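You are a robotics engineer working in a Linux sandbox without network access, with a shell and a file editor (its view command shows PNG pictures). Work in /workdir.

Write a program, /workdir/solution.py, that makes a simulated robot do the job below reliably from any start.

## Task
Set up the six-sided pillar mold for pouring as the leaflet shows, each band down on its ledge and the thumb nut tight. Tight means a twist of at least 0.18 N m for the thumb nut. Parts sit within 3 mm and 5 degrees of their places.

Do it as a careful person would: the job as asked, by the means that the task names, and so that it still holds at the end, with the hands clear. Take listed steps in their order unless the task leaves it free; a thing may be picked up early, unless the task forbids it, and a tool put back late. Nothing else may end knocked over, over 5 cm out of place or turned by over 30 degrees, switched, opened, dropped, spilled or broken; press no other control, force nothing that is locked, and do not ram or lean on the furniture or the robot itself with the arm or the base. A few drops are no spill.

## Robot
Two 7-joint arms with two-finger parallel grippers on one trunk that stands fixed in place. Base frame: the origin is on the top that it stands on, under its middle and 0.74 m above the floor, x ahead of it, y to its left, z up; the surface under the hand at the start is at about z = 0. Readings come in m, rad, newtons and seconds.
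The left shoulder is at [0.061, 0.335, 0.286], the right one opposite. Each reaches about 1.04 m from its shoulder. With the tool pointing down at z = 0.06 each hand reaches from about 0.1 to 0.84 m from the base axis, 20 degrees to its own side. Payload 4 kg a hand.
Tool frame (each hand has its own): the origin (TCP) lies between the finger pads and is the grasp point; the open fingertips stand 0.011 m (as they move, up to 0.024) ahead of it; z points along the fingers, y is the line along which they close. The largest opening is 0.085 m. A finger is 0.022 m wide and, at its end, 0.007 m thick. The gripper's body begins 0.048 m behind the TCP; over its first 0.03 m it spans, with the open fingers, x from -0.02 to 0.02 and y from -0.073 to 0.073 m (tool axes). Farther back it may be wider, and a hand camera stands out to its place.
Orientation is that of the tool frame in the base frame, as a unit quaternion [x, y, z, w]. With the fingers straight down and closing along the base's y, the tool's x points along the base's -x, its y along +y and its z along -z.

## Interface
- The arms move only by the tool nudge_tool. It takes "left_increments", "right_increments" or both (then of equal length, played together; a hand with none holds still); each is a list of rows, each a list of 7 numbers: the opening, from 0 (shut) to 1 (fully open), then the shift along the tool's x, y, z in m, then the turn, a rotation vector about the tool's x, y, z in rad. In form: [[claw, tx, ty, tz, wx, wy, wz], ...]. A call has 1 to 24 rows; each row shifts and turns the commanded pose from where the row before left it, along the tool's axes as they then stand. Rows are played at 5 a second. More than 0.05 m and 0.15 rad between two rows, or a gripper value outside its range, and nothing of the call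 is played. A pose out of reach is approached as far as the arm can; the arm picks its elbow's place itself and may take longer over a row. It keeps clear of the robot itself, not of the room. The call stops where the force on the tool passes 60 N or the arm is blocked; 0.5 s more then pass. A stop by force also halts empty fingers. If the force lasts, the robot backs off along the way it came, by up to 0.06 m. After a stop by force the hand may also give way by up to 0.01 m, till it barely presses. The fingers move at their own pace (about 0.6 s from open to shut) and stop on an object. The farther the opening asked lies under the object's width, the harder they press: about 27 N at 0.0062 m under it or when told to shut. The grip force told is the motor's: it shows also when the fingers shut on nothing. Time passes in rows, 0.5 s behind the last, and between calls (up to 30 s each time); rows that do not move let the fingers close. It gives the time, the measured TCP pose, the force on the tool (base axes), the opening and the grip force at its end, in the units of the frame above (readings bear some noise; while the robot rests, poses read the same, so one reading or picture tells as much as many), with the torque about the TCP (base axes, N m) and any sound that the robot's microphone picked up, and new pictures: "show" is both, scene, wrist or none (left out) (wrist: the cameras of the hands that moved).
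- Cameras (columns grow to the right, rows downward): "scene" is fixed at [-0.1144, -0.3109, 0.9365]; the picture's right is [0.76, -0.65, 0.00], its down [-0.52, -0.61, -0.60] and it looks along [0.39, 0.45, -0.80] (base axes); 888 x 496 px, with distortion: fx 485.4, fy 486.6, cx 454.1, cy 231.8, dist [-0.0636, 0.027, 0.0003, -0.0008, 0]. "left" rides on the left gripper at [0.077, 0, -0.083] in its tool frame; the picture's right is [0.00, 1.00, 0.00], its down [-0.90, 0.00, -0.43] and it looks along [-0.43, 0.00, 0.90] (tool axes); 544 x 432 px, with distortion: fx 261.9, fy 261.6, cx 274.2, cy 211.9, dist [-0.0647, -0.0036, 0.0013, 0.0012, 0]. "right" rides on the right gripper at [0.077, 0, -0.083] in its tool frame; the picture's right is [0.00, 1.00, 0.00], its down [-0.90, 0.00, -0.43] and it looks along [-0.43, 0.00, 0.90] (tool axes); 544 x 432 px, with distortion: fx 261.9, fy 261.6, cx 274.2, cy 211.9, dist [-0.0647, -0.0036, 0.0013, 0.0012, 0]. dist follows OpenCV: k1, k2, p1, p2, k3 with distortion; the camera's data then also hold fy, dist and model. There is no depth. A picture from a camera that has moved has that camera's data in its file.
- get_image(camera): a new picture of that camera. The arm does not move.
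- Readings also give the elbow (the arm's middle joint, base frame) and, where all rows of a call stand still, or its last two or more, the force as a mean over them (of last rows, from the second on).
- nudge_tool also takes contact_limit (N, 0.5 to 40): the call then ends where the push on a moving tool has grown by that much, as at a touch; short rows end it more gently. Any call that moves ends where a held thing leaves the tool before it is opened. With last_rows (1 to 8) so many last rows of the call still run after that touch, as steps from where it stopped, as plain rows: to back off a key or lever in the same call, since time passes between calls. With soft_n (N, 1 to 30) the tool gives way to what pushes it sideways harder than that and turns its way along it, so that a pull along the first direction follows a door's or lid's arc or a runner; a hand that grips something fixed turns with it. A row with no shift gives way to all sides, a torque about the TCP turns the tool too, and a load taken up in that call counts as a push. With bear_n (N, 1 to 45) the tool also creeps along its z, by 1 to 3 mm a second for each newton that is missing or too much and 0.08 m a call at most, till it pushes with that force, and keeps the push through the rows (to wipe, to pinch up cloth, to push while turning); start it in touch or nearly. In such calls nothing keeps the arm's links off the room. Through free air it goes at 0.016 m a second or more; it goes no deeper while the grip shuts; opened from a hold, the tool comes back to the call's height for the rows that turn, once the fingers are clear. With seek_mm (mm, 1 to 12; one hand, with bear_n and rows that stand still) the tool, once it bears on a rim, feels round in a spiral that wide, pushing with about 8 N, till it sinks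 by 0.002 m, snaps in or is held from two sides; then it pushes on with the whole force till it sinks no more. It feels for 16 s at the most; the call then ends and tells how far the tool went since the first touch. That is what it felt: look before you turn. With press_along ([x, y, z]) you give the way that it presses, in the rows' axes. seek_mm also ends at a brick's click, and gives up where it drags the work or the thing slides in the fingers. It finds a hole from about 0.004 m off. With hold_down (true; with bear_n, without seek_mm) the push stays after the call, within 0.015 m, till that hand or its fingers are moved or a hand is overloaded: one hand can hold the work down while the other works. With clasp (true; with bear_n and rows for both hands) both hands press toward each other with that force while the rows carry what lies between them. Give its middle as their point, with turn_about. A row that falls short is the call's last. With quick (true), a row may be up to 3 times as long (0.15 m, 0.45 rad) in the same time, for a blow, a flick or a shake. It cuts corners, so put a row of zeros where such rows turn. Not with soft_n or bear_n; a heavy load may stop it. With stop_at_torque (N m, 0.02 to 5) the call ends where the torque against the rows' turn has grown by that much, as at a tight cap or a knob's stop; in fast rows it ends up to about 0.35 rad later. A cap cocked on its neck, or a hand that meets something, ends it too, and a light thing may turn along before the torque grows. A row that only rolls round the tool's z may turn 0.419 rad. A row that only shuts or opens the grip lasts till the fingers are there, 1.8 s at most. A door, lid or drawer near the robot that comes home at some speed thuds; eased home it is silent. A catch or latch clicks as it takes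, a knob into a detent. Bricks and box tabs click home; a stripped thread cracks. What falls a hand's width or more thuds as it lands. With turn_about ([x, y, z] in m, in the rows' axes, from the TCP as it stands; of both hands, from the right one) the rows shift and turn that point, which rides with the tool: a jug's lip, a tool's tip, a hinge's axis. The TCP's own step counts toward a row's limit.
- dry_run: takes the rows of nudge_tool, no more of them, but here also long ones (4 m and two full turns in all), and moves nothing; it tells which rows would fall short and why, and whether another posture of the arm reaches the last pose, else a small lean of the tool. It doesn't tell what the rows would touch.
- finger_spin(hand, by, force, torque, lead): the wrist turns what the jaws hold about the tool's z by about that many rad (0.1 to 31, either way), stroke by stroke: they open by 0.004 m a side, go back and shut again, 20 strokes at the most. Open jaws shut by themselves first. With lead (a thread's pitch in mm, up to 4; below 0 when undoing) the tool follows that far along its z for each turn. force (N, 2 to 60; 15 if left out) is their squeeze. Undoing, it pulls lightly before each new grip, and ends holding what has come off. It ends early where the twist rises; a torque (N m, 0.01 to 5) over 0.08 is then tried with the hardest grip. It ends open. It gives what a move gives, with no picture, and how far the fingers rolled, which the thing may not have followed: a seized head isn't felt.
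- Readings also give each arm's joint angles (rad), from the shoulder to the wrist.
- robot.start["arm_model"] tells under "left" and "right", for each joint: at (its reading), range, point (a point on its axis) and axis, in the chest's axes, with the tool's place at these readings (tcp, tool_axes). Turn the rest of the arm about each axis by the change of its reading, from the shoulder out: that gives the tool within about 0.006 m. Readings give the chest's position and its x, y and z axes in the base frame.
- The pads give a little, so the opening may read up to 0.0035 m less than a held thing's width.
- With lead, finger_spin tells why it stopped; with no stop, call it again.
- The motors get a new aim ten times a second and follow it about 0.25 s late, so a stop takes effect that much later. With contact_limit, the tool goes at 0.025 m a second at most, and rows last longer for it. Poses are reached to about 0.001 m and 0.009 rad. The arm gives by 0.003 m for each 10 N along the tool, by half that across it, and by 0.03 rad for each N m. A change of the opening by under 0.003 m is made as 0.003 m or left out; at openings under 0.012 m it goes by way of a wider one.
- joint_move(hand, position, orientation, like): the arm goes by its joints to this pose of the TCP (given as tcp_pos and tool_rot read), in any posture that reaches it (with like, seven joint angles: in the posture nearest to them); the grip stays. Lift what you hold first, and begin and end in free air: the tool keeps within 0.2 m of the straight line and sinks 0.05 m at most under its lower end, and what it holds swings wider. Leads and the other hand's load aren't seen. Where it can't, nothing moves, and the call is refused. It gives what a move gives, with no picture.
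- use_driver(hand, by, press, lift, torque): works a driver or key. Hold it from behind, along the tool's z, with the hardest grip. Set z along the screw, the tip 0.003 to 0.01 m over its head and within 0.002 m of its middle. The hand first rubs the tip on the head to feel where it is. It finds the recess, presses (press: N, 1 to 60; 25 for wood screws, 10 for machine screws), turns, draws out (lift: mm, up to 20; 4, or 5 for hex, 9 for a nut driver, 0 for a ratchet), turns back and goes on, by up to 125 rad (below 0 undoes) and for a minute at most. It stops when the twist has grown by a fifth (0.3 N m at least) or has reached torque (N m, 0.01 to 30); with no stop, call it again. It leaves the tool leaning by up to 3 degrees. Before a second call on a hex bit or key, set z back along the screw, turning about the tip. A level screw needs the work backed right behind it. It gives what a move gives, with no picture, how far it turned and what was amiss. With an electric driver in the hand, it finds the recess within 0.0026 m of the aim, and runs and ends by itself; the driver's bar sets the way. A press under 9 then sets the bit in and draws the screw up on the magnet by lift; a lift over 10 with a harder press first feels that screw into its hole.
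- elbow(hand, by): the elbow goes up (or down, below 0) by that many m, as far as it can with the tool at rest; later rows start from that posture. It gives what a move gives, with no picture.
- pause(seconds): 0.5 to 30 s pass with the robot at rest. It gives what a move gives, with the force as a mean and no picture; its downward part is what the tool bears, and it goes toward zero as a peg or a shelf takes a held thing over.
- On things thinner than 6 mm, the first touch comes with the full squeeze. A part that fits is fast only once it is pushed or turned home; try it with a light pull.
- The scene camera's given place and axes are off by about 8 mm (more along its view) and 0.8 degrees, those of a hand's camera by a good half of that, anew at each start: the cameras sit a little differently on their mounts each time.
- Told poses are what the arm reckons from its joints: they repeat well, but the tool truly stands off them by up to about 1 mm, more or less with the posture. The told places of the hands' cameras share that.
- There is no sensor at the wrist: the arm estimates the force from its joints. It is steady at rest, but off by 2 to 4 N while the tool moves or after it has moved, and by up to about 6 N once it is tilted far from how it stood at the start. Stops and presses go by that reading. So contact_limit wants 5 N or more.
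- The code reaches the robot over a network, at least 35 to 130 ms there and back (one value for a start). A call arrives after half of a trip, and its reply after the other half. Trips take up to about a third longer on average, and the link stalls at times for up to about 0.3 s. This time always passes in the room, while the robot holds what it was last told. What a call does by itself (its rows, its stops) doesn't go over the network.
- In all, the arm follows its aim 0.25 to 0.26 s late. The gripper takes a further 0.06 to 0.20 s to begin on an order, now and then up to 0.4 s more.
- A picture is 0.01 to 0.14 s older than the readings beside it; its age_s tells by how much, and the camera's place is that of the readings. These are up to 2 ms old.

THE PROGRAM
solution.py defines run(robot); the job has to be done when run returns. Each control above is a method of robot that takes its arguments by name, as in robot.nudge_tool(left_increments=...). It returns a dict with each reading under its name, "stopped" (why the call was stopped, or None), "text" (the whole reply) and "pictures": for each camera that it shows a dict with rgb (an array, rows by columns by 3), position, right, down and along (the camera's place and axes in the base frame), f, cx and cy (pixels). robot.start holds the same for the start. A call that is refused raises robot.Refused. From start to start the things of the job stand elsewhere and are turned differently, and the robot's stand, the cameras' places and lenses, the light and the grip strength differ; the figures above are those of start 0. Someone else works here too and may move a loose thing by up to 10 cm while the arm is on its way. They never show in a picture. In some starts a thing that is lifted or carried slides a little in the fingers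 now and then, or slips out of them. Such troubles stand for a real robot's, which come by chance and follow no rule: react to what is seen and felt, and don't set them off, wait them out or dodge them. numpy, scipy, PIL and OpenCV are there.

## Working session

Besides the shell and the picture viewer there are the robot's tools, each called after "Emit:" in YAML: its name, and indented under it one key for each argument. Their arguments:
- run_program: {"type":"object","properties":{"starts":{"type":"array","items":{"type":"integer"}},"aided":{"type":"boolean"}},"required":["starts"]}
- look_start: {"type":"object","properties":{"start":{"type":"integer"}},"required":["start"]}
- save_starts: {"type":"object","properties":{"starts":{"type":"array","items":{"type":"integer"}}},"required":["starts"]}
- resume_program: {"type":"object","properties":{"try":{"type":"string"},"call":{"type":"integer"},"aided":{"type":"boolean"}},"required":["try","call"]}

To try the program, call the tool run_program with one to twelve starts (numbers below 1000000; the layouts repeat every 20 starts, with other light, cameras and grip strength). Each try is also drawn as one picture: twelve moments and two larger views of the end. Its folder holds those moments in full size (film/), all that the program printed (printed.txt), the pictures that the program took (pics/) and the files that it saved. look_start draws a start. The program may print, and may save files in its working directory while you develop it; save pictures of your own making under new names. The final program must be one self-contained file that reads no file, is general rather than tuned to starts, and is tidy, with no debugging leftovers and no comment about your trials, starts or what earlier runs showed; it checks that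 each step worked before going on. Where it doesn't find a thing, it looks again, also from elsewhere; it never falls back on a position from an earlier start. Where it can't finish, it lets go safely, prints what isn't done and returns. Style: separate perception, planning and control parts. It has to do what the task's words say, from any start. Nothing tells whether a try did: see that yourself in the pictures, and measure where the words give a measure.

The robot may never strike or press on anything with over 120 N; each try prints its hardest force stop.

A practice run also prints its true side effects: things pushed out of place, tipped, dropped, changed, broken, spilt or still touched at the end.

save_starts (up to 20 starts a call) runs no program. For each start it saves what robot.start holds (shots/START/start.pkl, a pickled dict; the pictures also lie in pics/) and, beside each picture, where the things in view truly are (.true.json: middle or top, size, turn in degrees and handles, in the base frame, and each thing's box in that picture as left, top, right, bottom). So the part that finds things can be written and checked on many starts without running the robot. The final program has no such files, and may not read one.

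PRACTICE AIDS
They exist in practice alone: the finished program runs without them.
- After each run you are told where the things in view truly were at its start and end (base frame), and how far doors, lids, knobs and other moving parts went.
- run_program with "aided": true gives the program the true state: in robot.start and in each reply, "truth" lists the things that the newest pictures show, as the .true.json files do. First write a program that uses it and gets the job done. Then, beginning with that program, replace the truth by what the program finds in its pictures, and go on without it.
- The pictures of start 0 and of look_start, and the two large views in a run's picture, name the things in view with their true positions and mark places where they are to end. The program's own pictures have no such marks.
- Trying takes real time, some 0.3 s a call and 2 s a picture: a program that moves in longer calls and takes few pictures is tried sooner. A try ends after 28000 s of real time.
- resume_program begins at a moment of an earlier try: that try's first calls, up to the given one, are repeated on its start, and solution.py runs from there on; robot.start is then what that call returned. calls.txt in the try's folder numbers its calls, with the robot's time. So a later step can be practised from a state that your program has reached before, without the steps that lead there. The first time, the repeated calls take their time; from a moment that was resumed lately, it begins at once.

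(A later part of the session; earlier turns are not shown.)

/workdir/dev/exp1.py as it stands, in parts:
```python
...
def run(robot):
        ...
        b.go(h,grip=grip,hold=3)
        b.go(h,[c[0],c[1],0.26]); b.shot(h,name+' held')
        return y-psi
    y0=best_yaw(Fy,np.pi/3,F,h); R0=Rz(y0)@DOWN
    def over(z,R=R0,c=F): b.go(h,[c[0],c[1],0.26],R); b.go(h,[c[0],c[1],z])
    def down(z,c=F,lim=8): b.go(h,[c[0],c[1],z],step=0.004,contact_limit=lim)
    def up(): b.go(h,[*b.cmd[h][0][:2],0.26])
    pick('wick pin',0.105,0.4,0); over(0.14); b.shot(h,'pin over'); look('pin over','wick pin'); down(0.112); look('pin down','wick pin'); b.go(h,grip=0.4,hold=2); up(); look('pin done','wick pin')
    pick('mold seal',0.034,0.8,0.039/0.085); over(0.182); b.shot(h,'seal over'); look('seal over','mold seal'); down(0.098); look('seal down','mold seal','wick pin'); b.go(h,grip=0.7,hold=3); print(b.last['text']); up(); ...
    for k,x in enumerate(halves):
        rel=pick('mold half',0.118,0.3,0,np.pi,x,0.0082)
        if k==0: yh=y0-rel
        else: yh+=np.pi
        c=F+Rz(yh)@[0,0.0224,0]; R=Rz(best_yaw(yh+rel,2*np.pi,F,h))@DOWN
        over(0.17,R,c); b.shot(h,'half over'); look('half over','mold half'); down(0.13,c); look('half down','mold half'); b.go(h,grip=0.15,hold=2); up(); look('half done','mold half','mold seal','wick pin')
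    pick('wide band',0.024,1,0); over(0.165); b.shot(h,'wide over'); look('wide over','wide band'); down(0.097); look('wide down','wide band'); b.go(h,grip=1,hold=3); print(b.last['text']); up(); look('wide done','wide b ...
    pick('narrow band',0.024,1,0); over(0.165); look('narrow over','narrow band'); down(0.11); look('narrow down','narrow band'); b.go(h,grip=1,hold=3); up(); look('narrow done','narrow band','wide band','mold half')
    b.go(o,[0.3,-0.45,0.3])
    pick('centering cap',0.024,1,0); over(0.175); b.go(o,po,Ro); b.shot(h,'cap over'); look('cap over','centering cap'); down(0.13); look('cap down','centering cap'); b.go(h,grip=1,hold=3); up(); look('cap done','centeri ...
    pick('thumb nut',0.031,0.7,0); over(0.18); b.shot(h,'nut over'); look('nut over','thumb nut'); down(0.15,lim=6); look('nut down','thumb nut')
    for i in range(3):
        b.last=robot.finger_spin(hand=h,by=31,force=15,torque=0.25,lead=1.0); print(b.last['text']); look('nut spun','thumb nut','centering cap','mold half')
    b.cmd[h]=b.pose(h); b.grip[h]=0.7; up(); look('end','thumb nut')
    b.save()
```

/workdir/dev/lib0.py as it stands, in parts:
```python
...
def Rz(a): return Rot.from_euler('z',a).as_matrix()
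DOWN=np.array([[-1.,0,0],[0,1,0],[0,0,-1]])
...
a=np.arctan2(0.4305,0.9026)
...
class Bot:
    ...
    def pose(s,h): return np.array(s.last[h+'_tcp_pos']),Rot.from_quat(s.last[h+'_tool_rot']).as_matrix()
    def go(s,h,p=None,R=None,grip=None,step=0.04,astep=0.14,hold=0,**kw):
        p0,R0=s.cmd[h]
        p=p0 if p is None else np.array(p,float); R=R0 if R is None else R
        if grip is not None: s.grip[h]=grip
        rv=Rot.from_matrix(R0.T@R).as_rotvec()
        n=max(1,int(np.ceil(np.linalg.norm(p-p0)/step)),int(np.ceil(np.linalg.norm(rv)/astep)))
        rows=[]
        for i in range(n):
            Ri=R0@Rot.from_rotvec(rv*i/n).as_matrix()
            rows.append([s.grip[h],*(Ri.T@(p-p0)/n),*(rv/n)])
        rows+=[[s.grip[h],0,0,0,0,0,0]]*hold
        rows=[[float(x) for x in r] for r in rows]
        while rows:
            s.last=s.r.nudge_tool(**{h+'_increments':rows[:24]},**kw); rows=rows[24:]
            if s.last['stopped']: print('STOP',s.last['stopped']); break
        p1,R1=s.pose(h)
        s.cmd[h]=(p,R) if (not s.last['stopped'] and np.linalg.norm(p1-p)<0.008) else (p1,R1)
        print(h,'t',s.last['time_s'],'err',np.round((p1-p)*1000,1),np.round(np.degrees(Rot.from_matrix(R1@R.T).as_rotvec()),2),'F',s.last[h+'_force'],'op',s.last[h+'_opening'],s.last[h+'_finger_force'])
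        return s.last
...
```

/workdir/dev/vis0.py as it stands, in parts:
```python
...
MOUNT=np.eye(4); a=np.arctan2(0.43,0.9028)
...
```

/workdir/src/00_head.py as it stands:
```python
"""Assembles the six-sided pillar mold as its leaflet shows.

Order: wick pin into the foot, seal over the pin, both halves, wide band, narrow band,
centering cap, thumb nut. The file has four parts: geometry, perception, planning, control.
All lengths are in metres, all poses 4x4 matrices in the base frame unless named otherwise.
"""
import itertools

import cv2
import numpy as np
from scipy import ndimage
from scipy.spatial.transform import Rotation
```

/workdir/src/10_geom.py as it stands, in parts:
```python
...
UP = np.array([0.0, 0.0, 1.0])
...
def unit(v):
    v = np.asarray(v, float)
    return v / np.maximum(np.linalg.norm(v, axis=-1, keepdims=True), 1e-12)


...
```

View /workdir/view/a.png

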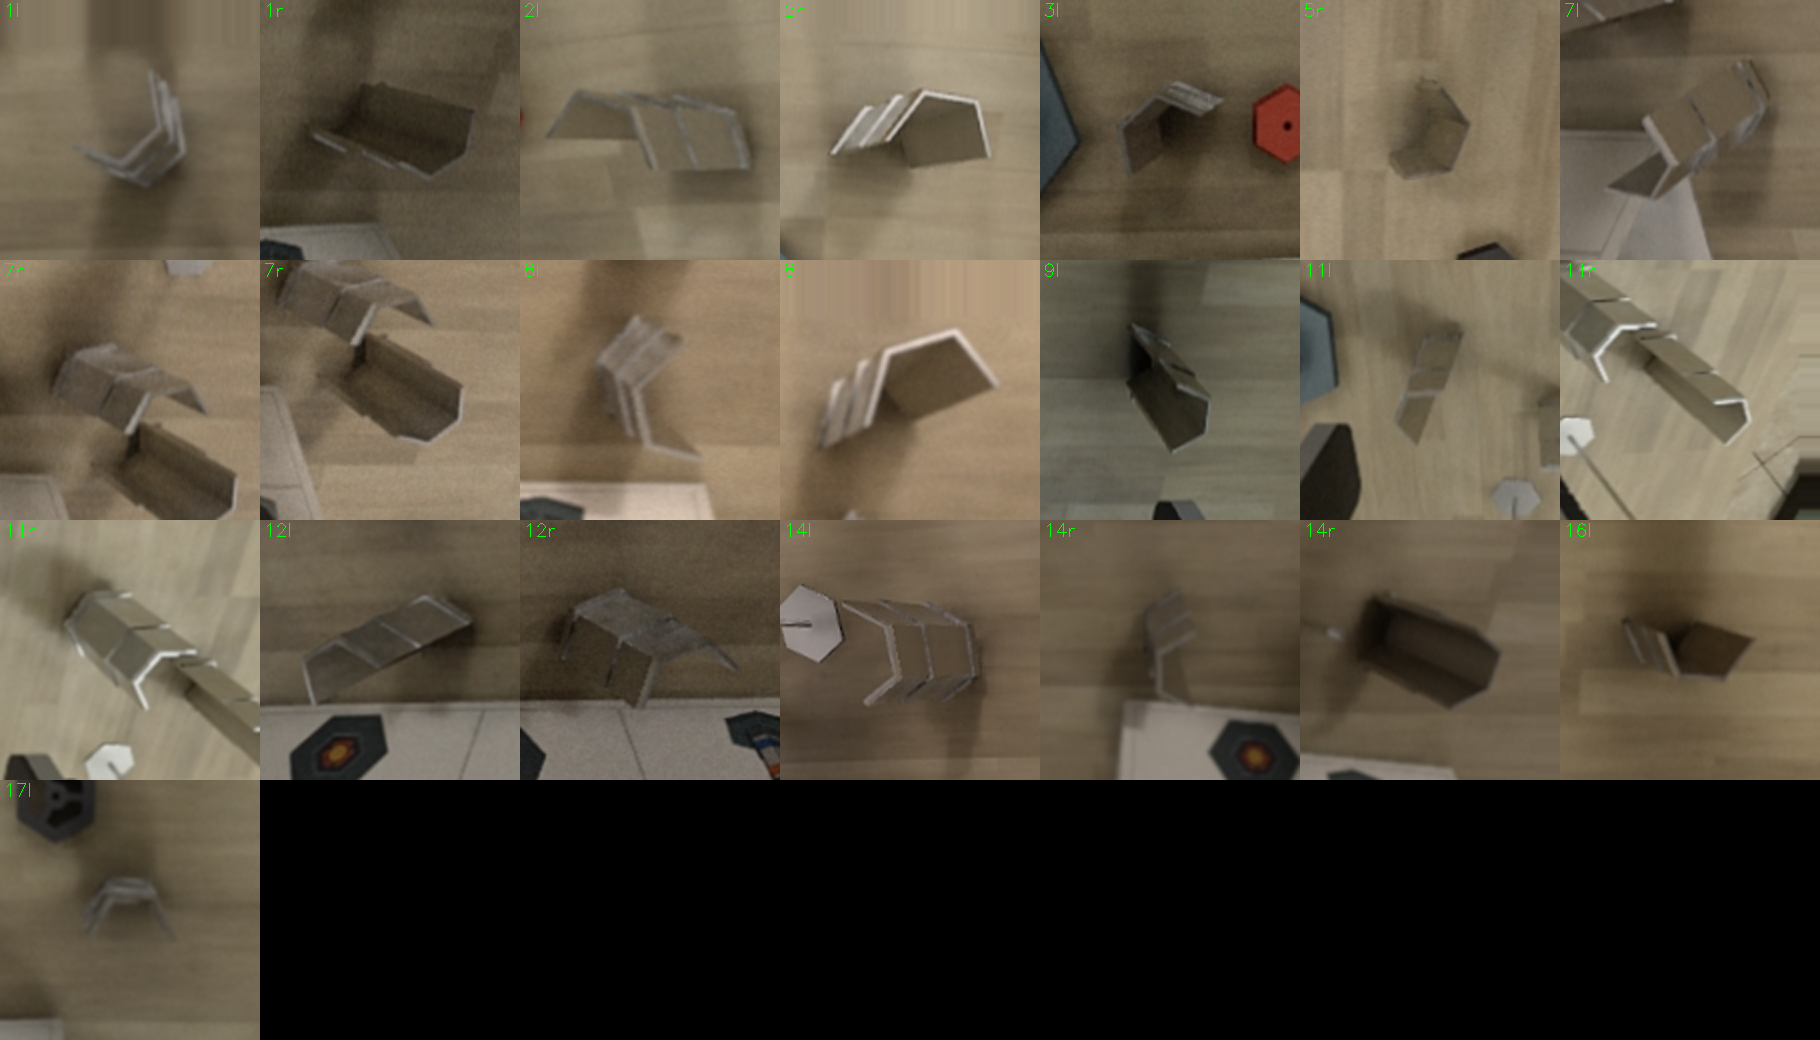

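View /workdir/view/b.png

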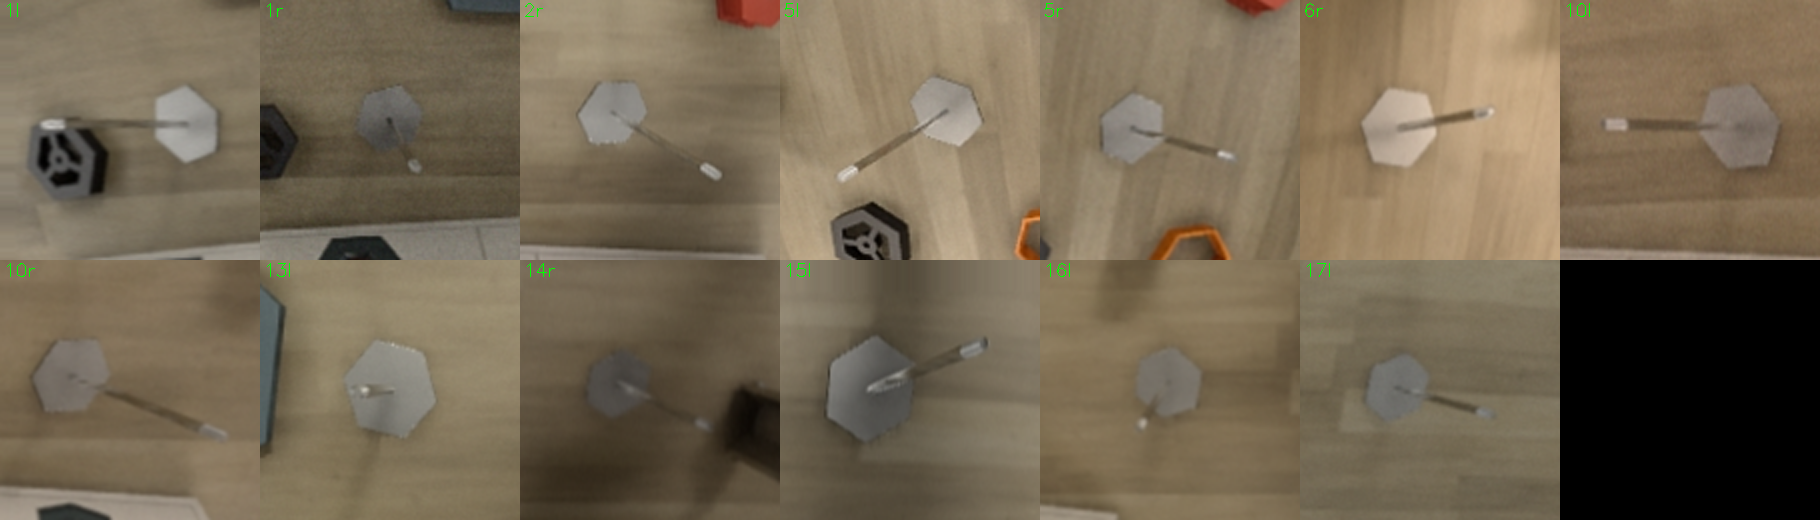

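```bash
cd /workdir && cat > dev/exp2.py <<'EOF'
def run(robot):
    b=Bot(robot); rng=np.random.default_rng(0); log=[]
    import builtins
    def Rof(y,t): return Rz(y)@Rot.from_euler('y',t).as_matrix()@DOWN
    def path(h,a,c):
        n=int(max(1,np.ceil(np.linalg.norm(c[:3]-a[:3])/0.04),np.ceil(np.abs(c[3:]-a[3:]).sum()/0.13)))
        rows=[]; p0,R0=b.cmd[h]
        for k in range(1,n+1):
            s=a+(c-a)*k/n; p,R=s[:3],Rof(*s[3:])
            rows.append([1.0,*map(float,R0.T@(p-p0)),*map(float,Rot.from_matrix(R0.T@R).as_rotvec())]); p0,R0=p,R
        while rows:
            b.last=robot.nudge_tool(**{h+'_increments':rows[:24]}); rows=rows[24:]
        err=np.linalg.norm(b.pose(h)[0]-p0); b.cmd[h]=(p0,R0) if err<0.005 else b.pose(h)
        log.append((h,c,b.last[h+'_joint angles'],b.last[h+'_elbow'],err,b.last['stopped'],b.last['time_s'],n,b.pose(h),dict(robot.get_image(camera=h)['pictures'][h],rgb=None) if len(log)%2==0 else None))
    st={}
    for h,sg in (('left',1),('right',-1)):
        p=b.cmd[h][0]; az=np.arctan2(p[1]-sg*0.33,p[0]-0.06)
        y=0.0 if az<0 else -2*np.pi   # camera azimuth = y+pi ... unwrapped near az
        y=-2*np.pi if b.last[h+'_joint angles'][6]>0 and h=='left' else y
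        st[h]=np.array([*p,0,0])
        print(h,az,b.last[h+'_joint angles'])
    # start 0: left q7=-2.67 (az>0), right q7=+2.32 (az>0): camera azimuth +pi for both
    for h,sg in (('left',1),('right',-1)):
        c=np.array([0.36,sg*0.55,0.38,-np.pi+sg*0.6,0]); path(h,st[h],c); st[h]=c
    for h,sg in (('right',-1),('left',1)):
        park=st[h]
        for i in range(28):
            az=-sg*rng.uniform(-0.3,1.0); r=rng.uniform(0.3,0.45)
            c=np.array([0.06+r*np.cos(az),sg*0.33+r*np.sin(az),rng.uniform(0.3,0.36),az-np.pi+rng.uniform(-2.2,2.2),rng.choice([0,0,0.4,-0.4])])
            path(h,st[h],c); st[h]=c
            if i%7==6:
                b.last=robot.elbow(hand=h,by=0.3); print('elbow',log[-1][3],b.last[h+'_elbow'],np.round(b.pose(h)[0]-b.cmd[h][0],4),b.last['time_s']-log[-1][6])
        path(h,st[h],park)
    pickle.dump((log,robot.start['arm_model']),open('log.pkl','wb'))
EOF
cat dev/lib0.py dev/exp2.py > solution.py
```

```text
(no output)
```

Emit:
run_program:
  starts: [0]
  aided: true

```text
start 0: the program ran to its end; ended at 268 s after 112 calls; force stops 0; side effects: none; picture: runs/008_start0/film.png
truly, at the start (base frame, m): mold foot middle [0.355, 0.058, 0.015], turned -83.0 degrees; wick pin middle [0.26, 0.389, 0.064], turned -117.0 degrees; mold seal middle [0.364, 0.416, 0.012], turned -113.0 degrees; mold half middle [0.145, 0.212, 0.055], turned -168.0 degrees; mold half middle [0.332, 0.236, 0.055], turned 65.0 degrees; wide band middle [0.161, 0.138, 0.008], turned 0.0 degrees; narrow band middle [0.239, -0.21, 0.008], turned -7.0 degrees; centering cap middle [0.37, -0.274, 0.008], turned -147.0 degrees; thumb nut middle [0.191, 0.053, 0.01], turned -136.0 degrees; leaflet middle [0.591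, 0.079, 0.133], turned -99.0 degrees
truly, at the end (base frame, m): mold foot middle [0.355, 0.058, 0.015], turned -83.0 degrees; wick pin middle [0.26, 0.389, 0.064], turned -117.0 degrees; mold seal middle [0.364, 0.416, 0.012], turned -113.0 degrees; mold half middle [0.145, 0.212, 0.055], turned -168.0 degrees; mold half middle [0.332, 0.236, 0.055], turned 65.0 degrees; wide band middle [0.161, 0.138, 0.008], turned 0.0 degrees; narrow band middle [0.239, -0.21, 0.008], turned -7.0 degrees; centering cap middle [0.37, -0.274, 0.008], turned -147.0 degrees; thumb nut middle [0.191, 0.053, 0.01], turned -136.0 degrees
left 0.2722736389643457 [0.12, 0.372, 0.604, 1.358, -0.211, 1.473, -2.674]
right 0.8058604233208834 [0.771, 0.391, -0.045, 1.518, 0.019, 1.232, 2.321]
elbow [0.0919, -0.3209, 0.705] [0.0919, -0.3209, 0.705] [-0.0012  0.0004 -0.0001] 1.0
elbow [0.113, -0.3411, 0.7029] [0.113, -0.3411, 0.7029] [-0.0008  0.0011  0.0013] 0.8999999999999915
elbow [0.2141, -0.2631, 0.6721] [0.196, -0.2539, 0.6768] [-0.001  -0.0005 -0.0006] 1.3999999999999915
elbow [0.1139, -0.2719, 0.6992] [0.1139, -0.2719, 0.6992] [-0.0006 -0.0012 -0.0004] 0.9000000000000057
elbow [0.0743, 0.3351, 0.706] [0.0743, 0.3351, 0.706] [0.0007 0.0004 0.0001] 0.9000000000000057
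elbow [-0.0029, 0.3349, 0.7021] [-0.0029, 0.3349, 0.7021] [-0.      0.0012 -0.0005] 1.0
elbow [0.2261, 0.336, 0.673] [0.2148, 0.326, 0.677] [ 0.0018  0.0014 -0.0007] 1.0999999999999943
elbow [0.2891, 0.238, 0.6258] [0.2692, 0.321, 0.6509] [-0.001   0.0003  0.0006] 2.2999999999999545
```

```bash
cd /workdir && cat > dev/an2.py <<'EOF'
exec(open('dev/vis0.py').read())
log,am=pickle.load(open('runs/008_start0/log.pkl','rb'))
for h,c,q,el,err,stp,t,n,(p,R),pic in log:
    sg=1 if h=='left' else -1
    S=np.array([0.06,sg*0.33,0.2857]); W=p-0.3095*R[:,2]; u=unit(W-S); e=np.array(el)-S; e-=u*(e@u); up=unit(UP-u*u[2])
    sw=np.degrees(np.arctan2(e@np.cross(u,up),e@up)); az=np.arctan2(u[1],u[0])
    s=''
    if pic:
        T=np.eye(4); T[:3,:3]=R; T[:3,3]=p; C=T@MOUNT; s=f"dcam {np.round((np.array(pic['position'])-C[:3,3])*1000,1)}"
    print(h[0],'rel yaw %5.0f tilt %4.0f d %.2f swivel %5.0f'%(np.degrees(c[3]+np.pi-az),np.degrees(c[4]),np.linalg.norm(W-S),sw),np.round(q,2),'err %.1f'%(err*1000),n,stp or '',s)
EOF
python dev/an2.py
```

```text
l rel yaw    -2 tilt    0 d 0.55 swivel     3 [-0.36  0.14  0.33  1.48 -0.04  1.53  0.09] err 1.1 20  dcam [-1.6 -0.5  1.1]
r rel yaw     2 tilt    0 d 0.55 swivel   -10 [ 0.06  0.16  0.84  1.49 -0.12  1.54  0.18] err 0.5 29  
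r rel yaw  -122 tilt    0 d 0.47 swivel    -1 [ 0.81  0.09  0.32  1.78 -0.03  1.27 -2.09] err 0.7 10  dcam [-0.5  1.8 -0.8]
r rel yaw     8 tilt  -23 d 0.61 swivel     5 [ 0.88  0.49 -0.1   1.18  0.1   1.87  0.12] err 0.5 24  
r rel yaw   106 tilt   23 d 0.53 swivel    11 [ 0.36  0.37 -0.39  1.54 -0.26  1.34  1.83] err 1.0 17  dcam [-0.2  1.7 -0.5]
r rel yaw    10 tilt    0 d 0.50 swivel     2 [ 0.43  0.04 -0.22  1.67  0.01  1.43  0.17] err 0.9 16  
r rel yaw   -95 tilt    0 d 0.49 swivel    -0 [ 0.2   0.15  0.13  1.72 -0.02  1.28 -1.63] err 0.8 19  dcam [-0.4  1.7 -0.8]
r rel yaw   137 tilt   23 d 0.57 swivel     9 [ 0.17  0.42 -0.25  1.37 -0.19  1.64  2.33] err 1.2 37  
r rel yaw    63 tilt   23 d 0.48 swivel     3 [ 0.45  0.08 -0.28  1.75 -0.36  1.14  1.21] err 1.4 8  dcam [-0.1  1.4 -0.6]
r rel yaw   -48 tilt    0 d 0.54 swivel    -1 [-0.02  0.24  0.13  1.5  -0.03  1.41 -0.8 ] err 1.9 25  
r rel yaw   -48 tilt   23 d 0.49 swivel     2 [ 0.4   0.09 -0.15  1.68  0.35  1.12 -0.96] err 1.2 9  dcam [-0.5  1.3 -0.6]
r rel yaw   -39 tilt   23 d 0.43 swivel     1 [ 0.27 -0.02 -0.04  1.92  0.31  0.95 -0.81] err 1.0 3  
r rel yaw  -105 tilt    0 d 0.49 swivel     3 [ 0.56  0.07 -0.32  1.69  0.03  1.38 -1.86] err 0.8 8  dcam [-0.4  1.5 -0.8]
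r rel yaw   -91 tilt  -23 d 0.47 swivel     1 [ 0.28  0.02 -0.09  1.78 -0.4   1.36 -1.5 ] err 1.1 5  
r rel yaw    96 tilt   23 d 0.45 swivel     1 [ 0.07  0.02  0.32  1.86 -0.41  1.34  1.8 ] err 1.3 27  dcam [-0.2  1.2 -0.7]
r rel yaw  -104 tilt    0 d 0.49 swivel    -0 [-0.11  0.13  0.14  1.7  -0.01  1.31 -1.78] err 1.6 30  
r rel yaw   -59 tilt  -23 d 0.52 swivel     3 [ 0.06  0.21 -0.12  1.6  -0.31  1.54 -1.  ] err 2.3 13  dcam [-0.4  1.7 -0.5]
r rel yaw    85 tilt  -23 d 0.45 swivel     1 [ 0.06  0.01 -0.51  1.83  0.42  1.35  1.38] err 1.3 23  
r rel yaw   -15 tilt  -23 d 0.65 swivel     6 [ 0.15  0.62 -0.12  0.99 -0.05  1.91 -0.32] err 1.4 17  dcam [-0.5  1.7 -0.9]
r rel yaw    80 tilt   23 d 0.52 swivel    17 [ 0.18  0.33 -0.75  1.57 -0.16  1.2   1.29] err 1.6 23  
r rel yaw   -21 tilt    0 d 0.53 swivel     6 [ 0.08  0.18 -0.32  1.54  0.05  1.43 -0.44] err 1.4 20  dcam [-0.3  1.8 -0.5]
r rel yaw    73 tilt   23 d 0.49 swivel    12 [-0.08  0.27 -0.57  1.67 -0.25  1.09  1.28] err 0.8 16  
r rel yaw    91 tilt    0 d 0.55 swivel    20 [ 0.45  0.42 -0.69  1.45  0.27  1.37  1.35] err 1.1 10  dcam [-0.5  1.6 -0.8]
r rel yaw    77 tilt  -23 d 0.48 swivel     4 [ 0.74  0.07 -0.61  1.71  0.43  1.49  1.24] err 0.9 5  
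r rel yaw    76 tilt    0 d 0.50 swivel     7 [ 0.43  0.18 -0.4   1.65  0.08  1.33  1.24] err 0.6 8  dcam [-0.3  1.2 -0.6]
r rel yaw    90 tilt  -23 d 0.49 swivel     3 [ 0.19  0.15 -0.2   1.72  0.44  1.31  1.43] err 1.8 7  
r rel yaw  -102 tilt  -23 d 0.50 swivel    -7 [ 0.03  0.16  0.68  1.7  -0.52  1.31 -1.55] err 2.3 33  dcam [-0.3  2.1 -0.8]
r rel yaw   122 tilt   23 d 0.57 swivel    -3 [-0.42  0.38  0.17  1.38 -0.38  1.62  2.22] err 1.9 37  
r rel yaw   -39 tilt    0 d 0.54 swivel    -7 [ 0.1   0.3   0.43  1.54 -0.12  1.33 -0.56] err 1.1 23  dcam [-0.5  1.7 -0.7]
r rel yaw   -65 tilt    0 d 0.51 swivel     2 [ 0.9   0.19 -0.08  1.62  0.02  1.34 -1.15] err 1.4 12  
r rel yaw     2 tilt    0 d 0.55 swivel    -9 [ 0.06  0.15  0.84  1.5  -0.12  1.54  0.18] err 2.3 14  dcam [-0.5  1.7 -0.8]
l rel yaw   -40 tilt  -23 d 0.52 swivel   -14 [ 0.68  0.34 -0.56  1.59  0.38  1.62  0.49] err 1.0 22  
l rel yaw   -69 tilt   23 d 0.49 swivel    -5 [-0.12  0.16 -0.32  1.68 -0.34  1.17  1.28] err 0.8 10  dcam [-0.6  0.4  0.9]
l rel yaw   129 tilt   23 d 0.59 swivel    -7 [ 0.35  0.44 -0.17  1.28  0.37  1.7  -2.3 ] err 0.4 25  
l rel yaw   -89 tilt    0 d 0.54 swivel   -13 [-0.11  0.24 -0.69  1.5   0.16  1.46  1.4 ] err 0.7 33  dcam [-0.7  0.2  1.1]
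l rel yaw    67 tilt  -23 d 0.56 swivel    -2 [-0.03  0.41 -0.    1.44 -0.36  1.47 -1.09] err 1.2 28  
l rel yaw  -106 tilt    0 d 0.46 swivel    -1 [ 0.08  0.02 -0.69  1.8   0.01  1.34  1.86] err 1.3 33  dcam [-0.9  0.1  1.2]
l rel yaw    91 tilt  -23 d 0.47 swivel    -2 [ 0.01  0.04 -0.18  1.79 -0.4   1.33 -1.5 ] err 0.8 35  
l rel yaw   -18 tilt    0 d 0.46 swivel    -2 [ 0.26  0.03 -0.58  1.78  0.02  1.33  0.29] err 1.1 23  dcam [-0.9  0.2  1.3]
l rel yaw   -39 tilt  -23 d 0.64 swivel   -18 [ 0.28  0.6  -0.45  1.04  0.45  1.9   0.55] err 1.9 6  
l rel yaw   -39 tilt    0 d 0.56 swivel   -17 [ 0.38  0.36 -0.65  1.41  0.22  1.44  0.48] err 0.4 6  dcam [0.2 0.9 1.1]
l rel yaw    96 tilt    0 d 0.48 swivel    -4 [ 0.67  0.12 -0.36  1.73  0.04  1.3  -1.72] err 1.5 17  
l rel yaw    50 tilt  -23 d 0.62 swivel   -12 [ 0.18  0.51 -0.31  1.13 -0.18  1.74 -1.01] err 2.0 5  dcam [-0.8 -0.1  0.8]
l rel yaw    43 tilt    0 d 0.47 swivel    -5 [ 0.38  0.1  -0.47  1.76  0.05  1.28 -0.8 ] err 1.5 8  
l rel yaw    22 tilt   23 d 0.43 swivel    -0 [-0.01 -0.15 -0.04  1.92  0.17  1.   -0.45] err 2.4 8  dcam [-0.8 -0.3  0.9]
l rel yaw     6 tilt    0 d 0.48 swivel    -2 [ 0.24  0.06 -0.22  1.72  0.02  1.36 -0.12] err 1.3 9  
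l rel yaw    69 tilt    0 d 0.50 swivel     2 [ 1.13  0.2   0.2   1.66 -0.04  1.29 -1.15] err 0.9 5  dcam [-1.  -0.1  0.9]
l rel yaw   -79 tilt    0 d 0.52 swivel    -3 [ 0.87  0.2  -0.13  1.6   0.03  1.34  1.35] err 1.7 20  
l rel yaw   130 tilt   23 d 0.57 swivel     8 [ 0.44  0.36  0.38  1.42  0.2   1.62 -2.17] err 1.7 38  dcam [-0.7 -0.2  1. ]
l rel yaw  -100 tilt   23 d 0.51 swivel   -43 [ 1.57 -0.55  1.57  1.66  0.17  1.35  1.22] err 1.8 26  
l rel yaw   -26 tilt    0 d 0.53 swivel   -22 [ 2.14 -0.38  2.11  1.6   0.33  1.36  0.17] err 0.8 11  dcam [-1.   1.   1.7]
l rel yaw    52 tilt  -23 d 0.56 swivel   -24 [ 3.01 -0.42  2.15  1.45 -0.02  1.61 -1.18] err 2.2 10  
l rel yaw    71 tilt  -23 d 0.45 swivel    -1 [ 2.04 -0.09  2.58  1.88 -0.34  1.35 -1.12] err 3.4 11  dcam [-0.7 -0.4  1.4]
l rel yaw    44 tilt    0 d 0.50 swivel   -16 [ 2.78 -0.26  2.08  1.69  0.24  1.33 -0.98] err 2.2 15  
l rel yaw    73 tilt    0 d 0.51 swivel   -15 [ 2.82 -0.24  2.03  1.66  0.22  1.38 -1.48] err 2.4 4  dcam [-1.  -0.3  1.4]
l rel yaw    62 tilt  -23 d 0.53 swivel   -17 [ 2.08 -0.38  2.34  1.57 -0.1   1.43 -1.23] err 0.8 10  
l rel yaw    76 tilt    0 d 0.50 swivel    19 [ 2.39  0.2   1.69  1.69 -0.2   1.48 -1.02] err 0.9 13  dcam [-0.7  0.2  1. ]
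l rel yaw    39 tilt    0 d 0.55 swivel    31 [ 1.13  0.43  1.23  1.48 -0.4   1.52 -0.26] err 0.7 7  
l rel yaw   -35 tilt  -23 d 0.61 swivel    31 [ 0.42  0.62  0.91  1.22 -0.14  1.75  0.99] err 1.6 11  dcam [-1.1 -0.4  1. ]
l rel yaw    -2 tilt    0 d 0.55 swivel     4 [-0.22  0.14  0.51  1.49 -0.07  1.52  0.12] err 1.2 12  
```

```bash
cd /workdir && python - <<'EOF'
s=open('dev/lib0.py').read()
s=s.replace("""        rv=Rot.from_matrix(R0.T@R).as_rotvec()
""","""        rv=Rot.from_matrix(R0.T@R).as_rotvec()
        if abs(rv[2])>0.9*np.linalg.norm(rv) and R[2,2]<-0.99 and R0[2,2]<-0.99:
            sg=1 if h=='left' else -1; az=lambda p:np.arctan2(p[1]-sg*0.33,p[0]-0.06)
            q7=s.last[h+'_joint angles'][6]*sg+rv[2]+(az(p)-az(p0))
            if abs(q7)>np.pi: rv=rv*(1-np.sign(q7)*np.sign(rv[2])*2*np.pi/np.linalg.norm(rv)) if np.linalg.norm(rv)>1e-3 else rv
""")
open('dev/lib0.py','w').write(s)
s=open('dev/exp1.py').read()
s=s.replace("print(b.last['text']); up()","print([l for l in b.last['text'].split('\\n') if not l.startswith(('left_','right_','chest'))]); up()").replace("print(b.last['text']); look","print([l for l in b.last['text'].split('\\n') if not l.startswith(('right_','chest'))]); look")
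open('dev/exp1.py','w').write(s)
EOF
cat dev/lib0.py dev/exp1.py > solution.py
```

```text
(no output)
```

Emit:
run_program:
  starts: [2]
  aided: true

```text
start 2: the program ran to its end; ended at 379 s after 154 calls; force stops 0; side effects: none; picture: runs/009_start2/film.png
truly, at the start (base frame, m): mold foot middle [0.393, 0.024, 0.015], turned -71.0 degrees; wick pin middle [0.404, 0.206, 0.064], turned 93.0 degrees; mold seal middle [0.313, 0.289, 0.012], turned -161.0 degrees; mold half middle [0.262, 0.11, 0.055], turned 84.0 degrees; mold half middle [0.334, 0.446, 0.055], turned 71.0 degrees; wide band middle [0.246, -0.013, 0.008], turned 2.0 degrees; narrow band middle [0.111, -0.028, 0.008], turned -36.0 degrees; centering cap middle [0.474, -0.166, 0.008], turned 177.0 degrees; thumb nut middle [0.151, 0.102, 0.01], turned 83.0 degrees; leaflet middle [0.613, 0.158, 0.133], turned -93.0 degrees
truly, at the end (base frame, m): mold foot middle [0.393, 0.024, 0.015], turned -71.0 degrees; wick pin middle [0.393, 0.024, 0.078], turned 48.0 degrees; mold seal middle [0.392, 0.024, 0.126], turned 112.0 degrees; mold half middle [0.316, -0.007, 0.022], turned 151.0 degrees; mold half middle [0.463, 0.055, 0.026], turned -67.0 degrees; wide band middle [0.373, 0.014, 0.042], turned 99.0 degrees; narrow band middle [0.384, 0.037, 0.052], turned -14.0 degrees; centering cap middle [0.394, 0.022, 0.14], turned 168.0 degrees; thumb nut middle [0.396, 0.027, 0.157], turned -69.0 degrees; leaflet middle [0.617, 0.159, 0.133], turned -92.0 degrees
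s on the row's line, as far along as the tool got
left t 171.6 err [ 2.4 -0.5 28.9] [-0.05 -0.67 -0.04] F [-0.7, 0.4, 1.7] op 0.0279 34.3
    nut down mold foot [0.393, 0.024, 0.015] -71.0 0
    nut down thumb nut [0.396, 0.021, 0.158] 110.0 1
['time_s: 233.6', 'left_tcp_pos: [0.3978, 0.023, 0.1789]', 'left_tool_rot: [0.583, 0.813, 0.0, 0.002]', 'left_force: [-0.7, 0.7, 2.0]', 'left_mean force: [-0.69, 0.75, 1.97]', 'left_torque: [-0.14, 0.03, -0.21]', 'left_opening: 0.0416', 'left_finger_force: 0.1', 'left_joint angles: [0.065, 0.792, -1.185, 1.649, 0.773, 1.239, 2.971]', 'left_elbow: [0.3549, 0.32, 0.5859]', 'fingers rolled: 15.708', 'strokes: 6']
    nut spun mold foot [0.393, 0.024, 0.015] -71.0 0
    nut spun mold half [0.317, -0.007, 0.022] 151.0 102
    nut spun mold half [0.463, 0.055, 0.026] -67.0 108
    nut spun centering cap [0.394, 0.022, 0.14] 170.0 0
    nut spun thumb nut [0.397, 0.026, 0.158] -70.0 0
['time_s: 305.4', 'left_tcp_pos: [0.3985, 0.0244, 0.1793]', 'left_tool_rot: [0.584, 0.812, -0.006, 0.003]', 'left_force: [-1.2, -0.2, 1.1]', 'left_mean force: [-1.15, -0.14, 1.14]', 'left_torque: [-0.04, -0.08, 0.06]', 'left_opening: 0.0416', 'left_finger_force: 0.1', 'left_joint angles: [0.059, 0.777, -1.166, 1.655, 0.749, 1.216, 2.998]', 'left_elbow: [0.3509, 0.3219, 0.5902]', 'fingers rolled: 15.708', 'strokes: 6']
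    nut spun mold foot [0.393, 0.024, 0.015] -71.0 0
    nut spun mold half [0.316, -0.007, 0.022] 151.0 102
    nut spun mold half [0.463, 0.055, 0.026] -67.0 108
    nut spun centering cap [0.394, 0.022, 0.14] 169.0 0
    nut spun thumb nut [0.4, 0.021, 0.157] 110.0 0
['time_s: 377.0', 'left_tcp_pos: [0.3973, 0.0248, 0.1794]', 'left_tool_rot: [0.585, 0.811, -0.006, 0.007]', 'left_force: [-0.8, -0.6, 2.2]', 'left_mean force: [-0.8, -0.47, 2.29]', 'left_torque: [0.1, -0.05, -0.1]', 'left_opening: 0.0416', 'left_finger_force: 0.1', 'left_joint angles: [0.054, 0.768, -1.164, 1.665, 0.747, 1.203, 2.998]', 'left_elbow: [0.3479, 0.3238, 0.5921]', 'fingers rolled: 15.708', 'strokes: 6']
    nut spun mold foot [0.393, 0.024, 0.015] -71.0 0
    nut spun mold half [0.316, -0.007, 0.022] 151.0 102
    nut spun mold half [0.463, 0.055, 0.026] -67.0 108
    nut spun centering cap [0.394, 0.022, 0.14] 168.0 0
    nut spun thumb nut [0.396, 0.027, 0.157] -69.0 0
left t 378.4 err [ 0.  -0.2 -0.1] [-0.09  0.07 -0.  ] F [-0.3, -0.2, 0.6] op 0.0595 0.2
    end mold foot [0.393, 0.024, 0.015] -71.0 0
    end thumb nut [0.396, 0.027, 0.157] -69.0 0
```

```bash
cd /workdir && grep -v 'mold foot' runs/009_start2/printed.txt | cut -c1-170 | grep -B1 -A0 '^    \|STOP\|^\[' | grep -v '^--' | head -90; cat > dev/sheet.py <<'EOF'
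import pickle,sys,cv2,numpy as np
S=pickle.load(open(sys.argv[1]+'/shots.pkl','rb')); hand=sys.argv[2]
x0,y0,x1,y1=map(int,sys.argv[3].split(',')); sc=float(sys.argv[4]); n=int(sys.argv[5])
ims=[]
for s in S:
    if s['hand']!=hand or (len(sys.argv)>6 and not any(k in s['tag'] for k in sys.argv[6:])): continue
    im=cv2.resize((255*(s['rgb'][y0:y1,x0:x1,::-1]/255.)**0.75).astype(np.uint8),None,fx=sc,fy=sc,interpolation=cv2.INTER_CUBIC); cv2.putText(im,s['tag'],(3,16),0,0.6,(0,255,0),1); ims.append(im)
while len(ims)%n: ims.append(ims[0]*0)
cv2.imwrite('view/a.png',np.vstack([np.hstack(ims[i:i+n]) for i in range(0,len(ims),n)]))
EOF
python dev/sheet.py runs/009_start2 right 195,80,355,320 1.6 7
```

```text
left t 25.8 err [-0.4  0.1  0.4] [ 0.    0.   -0.04] F [-0.3, -1.2, 1.3] op 0.0048 31.6
    pin over wick pin [0.393, 0.023, 0.099] 49.0 0
STOP stopped in row 8 (left hand): the force on the tool changed by as much as was asked; the commanded pose now lies on the row's line, as far along as the tool got
left t 28.3 err [-0.9 -0.4  7.2] [0.16 0.03 0.12] F [-0.3, 0.0, 2.3] op 0.0048 31.6
    pin down wick pin [0.393, 0.023, 0.078] 48.0 0
left t 31.6 err [0.  0.4 0.6] [-0.16 -0.03  0.  ] F [-1.6, -0.1, 0.7] op 0.0341 0.0
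    pin done wick pin [0.393, 0.024, 0.078] 48.0 0
left t 47.0 err [0.4 0.3 0.5] [ 0.    0.   -0.04] F [-1.7, 0.0, 1.5] op 0.04 3.6
    seal over mold seal [0.393, 0.026, 0.16] 109.0 0
STOP stopped in row 6 (left hand): the force on the tool changed by as much as was asked; the commanded pose now lies on the row's line, as far along as the tool got
left t 49.0 err [ 0.4 -0.1 69.2] [-0.13 -0.19 -0.04] F [-1.7, -0.9, 0.3] op 0.0404 4.0
    seal down wick pin [0.393, 0.024, 0.08] 48.0 0
    seal down mold seal [0.393, 0.025, 0.148] 109.0 1
left t 50.9 err [0.2 0.4 1.2] [0. 0. 0.] F [-1.3, -0.9, 0.8] op 0.0601 0.0
['time_s: 50.9', "left joints allow a turn about the tool's z of: [3.491, -4.538]"]
left t 52.2 err [0.4 0.7 1.6] [-0.16 -0.03 -0.  ] F [-0.8, -0.8, -0.2] op 0.0601 0.1
    seal done wick pin [0.394, 0.024, 0.078] 48.0 0
    seal done mold seal [0.394, 0.024, 0.146] 109.0 1
left t 63.9 err [-0.4 -0.8  3.3] [ 0.07  0.09 -0.29] F [-3.7, -1.1, 5.1] op 0.0029 30.1
    half over mold half [0.379, 0.018, 0.109] 109.0 0
    half over mold half [0.334, 0.446, 0.055] 71.0 0
STOP stopped in row 3 (left hand): the force on the tool changed by as much as was asked; the commanded pose now lies on the row's line, as far along as the tool got
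left t 65.3 err [-0.5 -0.5 42.9] [-0.07 -0.09 -0.29] F [-2.7, -1.9, 2.7] op 0.0029 30.1
    half down mold half [0.38, 0.018, 0.109] 109.0 0
    half down mold half [0.334, 0.446, 0.055] 71.0 0
left t 68.0 err [ 0.6  1.1 -0.5] [-0.07 -0.09  0.51] F [0.7, -0.9, -0.2] op 0.0127 0.1
    half done wick pin [0.394, 0.024, 0.078] 49.0 0
    half done mold seal [0.39, 0.023, 0.146] 112.0 29
    half done mold half [0.317, -0.006, 0.022] 151.0 102
    half done mold half [0.334, 0.446, 0.055] 71.0 0
left t 85.4 err [ 0.2  0.9 -1.1] [-0.09  0.07  0.38] F [-1.6, -0.1, 0.7] op 0.0029 29.7
    half over mold half [0.317, -0.006, 0.022] 151.0 102
    half over mold half [0.407, 0.03, 0.106] -71.0 0
STOP stopped in row 10 (left hand): the force on the tool changed by as much as was asked; the commanded pose now lies on the row's line, as far along as the tool got
left t 88.1 err [ 0.8  1.3 14. ] [-0.19  0.13  0.28] F [-0.7, -0.6, 2.4] op 0.0029 30.1
    half down mold half [0.317, -0.006, 0.022] 151.0 102
    half down mold half [0.407, 0.03, 0.081] -71.0 1
left t 91.0 err [-0.9 -0.4  0.4] [0. 0. 0.] F [-1.7, -1.8, 0.3] op 0.0127 0.1
    half done wick pin [0.393, 0.023, 0.078] 50.0 1
    half done mold seal [0.389, 0.021, 0.146] 114.0 29
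    half done mold half [0.317, -0.006, 0.022] 151.0 102
    half done mold half [0.463, 0.055, 0.026] -67.0 108
left t 105.0 err [-1.6 -0.8  1.4] [ 0.17  0.44 -0.29] F [-2.6, -0.2, 6.1] op 0.0592 35.1
    wide over wide band [0.391, 0.023, 0.149] 108.0 0
STOP stopped in row 14 (left hand): the force on the tool changed by as much as was asked; the commanded pose now lies on the row's line, as far along as the tool got
left t 108.7 err [ 0.5 -0.3 21.8] [ 0.09 -0.07 -0.2 ] F [-0.3, -0.6, 2.5] op 0.0592 34.6
    wide down wide band [0.394, 0.023, 0.102] 109.0 0
left t 110.3 err [-0.9  0.6  0.4] [0. 0. 0.] F [-0.5, -0.9, 2.2] op 0.0852 0.1
['time_s: 110.3', "left joints allow a turn about the tool's z of: [3.491, -4.538]"]
left t 111.7 err [-0.2  1.2  0.2] [-0.09  0.07  0.  ] F [-1.2, -1.0, 0.2] op 0.0852 0.0
    wide done mold half [0.317, -0.007, 0.022] 151.0 102
    wide done mold half [0.463, 0.055, 0.026] -67.0 108
    wide done wide band [0.375, 0.016, 0.043] 107.0 19
left t 126.1 err [-1.6 -1.3 13.3] [-0.21  0.29 -0.04] F [-6.5, 2.1, 30.1] op 0.0553 34.4
    narrow over narrow band [0.392, 0.022, 0.162] -11.0 2
STOP stopped in row 3 (left hand): the force on the tool changed by as much as was asked; the commanded pose now lies on the row's line, as far along as the tool got
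left t 127.4 err [-1.1 -2.7 61.8] [ 0.16  0.03 -0.  ] F [-1.4, 0.4, 0.9] op 0.0553 34.4
    narrow down narrow band [0.392, 0.022, 0.162] -11.0 4
left t 130.7 err [-0.6  1.1  1.3] [-0.16 -0.03  0.  ] F [0.6, -0.6, -0.7] op 0.0848 0.0
    narrow done mold half [0.317, -0.007, 0.022] 151.0 102
    narrow done mold half [0.463, 0.055, 0.026] -67.0 108
    narrow done wide band [0.374, 0.015, 0.043] 99.0 17
    narrow done narrow band [0.384, 0.036, 0.052] -14.0 28
right t 150.0 err [0.3 0.3 0.3] [ 0.02 -0.14  0.09] F [-0.4, -5.4, 2.8] op 0.0852 0.0
    cap over centering cap [0.394, 0.022, 0.162] 169.0 0
STOP stopped in row 3 (left hand): the force on the tool changed by as much as was asked; the commanded pose now lies on the row's line, as far along as the tool got
left t 151.5 err [ 0.5 -1.3 48.4] [-0.32 -0.05  0.28] F [-1.6, -0.9, 0.5] op 0.056 34.6
    cap down centering cap [0.394, 0.022, 0.16] 169.0 0
left t 155.1 err [-0.8  1.1 -1.1] [ 0.   -0.   -0.48] F [-0.5, -1.0, 0.8] op 0.0852 0.1
    cap done wick pin [0.393, 0.024, 0.078] 49.0 0
    cap done mold half [0.317, -0.007, 0.022] 151.0 102
    cap done mold half [0.463, 0.055, 0.026] -67.0 108
    cap done centering cap [0.393, 0.022, 0.155] 171.0 9
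left t 169.9 err [2.1 0.2 6.7] [ 0.01 -0.57 -0.04] F [1.8, 0.4, 13.6] op 0.0279 34.7
    nut over thumb nut [0.396, 0.022, 0.165] 110.0 1
STOP stopped in row 4 (left hand): the force on the tool changed by as much as was asked; the commanded pose now lies on the row's line, as far along as the tool got
left t 171.6 err [ 2.4 -0.5 28.9] [-0.05 -0.67 -0.04] F [-0.7, 0.4, 1.7] op 0.0279 34.3
    nut down thumb nut [0.396, 0.021, 0.158] 110.0 1
['time_s: 233.6', 'left_tcp_pos: [0.3978, 0.023, 0.1789]', 'left_tool_rot: [0.583, 0.813, 0.0, 0.002]', 'left_force: [-0.7, 0.7, 2.0]', 'left_mean force: [-0.69, 0.75, 1.
    nut spun mold half [0.317, -0.007, 0.022] 151.0 102
    nut spun mold half [0.463, 0.055, 0.026] -67.0 108
    nut spun centering cap [0.394, 0.022, 0.14] 170.0 0
    nut spun thumb nut [0.397, 0.026, 0.158] -70.0 0
['time_s: 305.4', 'left_tcp_pos: [0.3985, 0.0244, 0.1793]', 'left_tool_rot: [0.584, 0.812, -0.006, 0.003]', 'left_force: [-1.2, -0.2, 1.1]', 'left_mean force: [-1.15, -0.
    nut spun mold half [0.316, -0.007, 0.022] 151.0 102
    nut spun mold half [0.463, 0.055, 0.026] -67.0 108
    nut spun centering cap [0.394, 0.022, 0.14] 169.0 0
    nut spun thumb nut [0.4, 0.021, 0.157] 110.0 0
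['time_s: 377.0', 'left_tcp_pos: [0.3973, 0.0248, 0.1794]', 'left_tool_rot: [0.585, 0.811, -0.006, 0.007]', 'left_force: [-0.8, -0.6, 2.2]', 'left_mean force: [-0.8, -0.4
    nut spun mold half [0.316, -0.007, 0.022] 151.0 102
```

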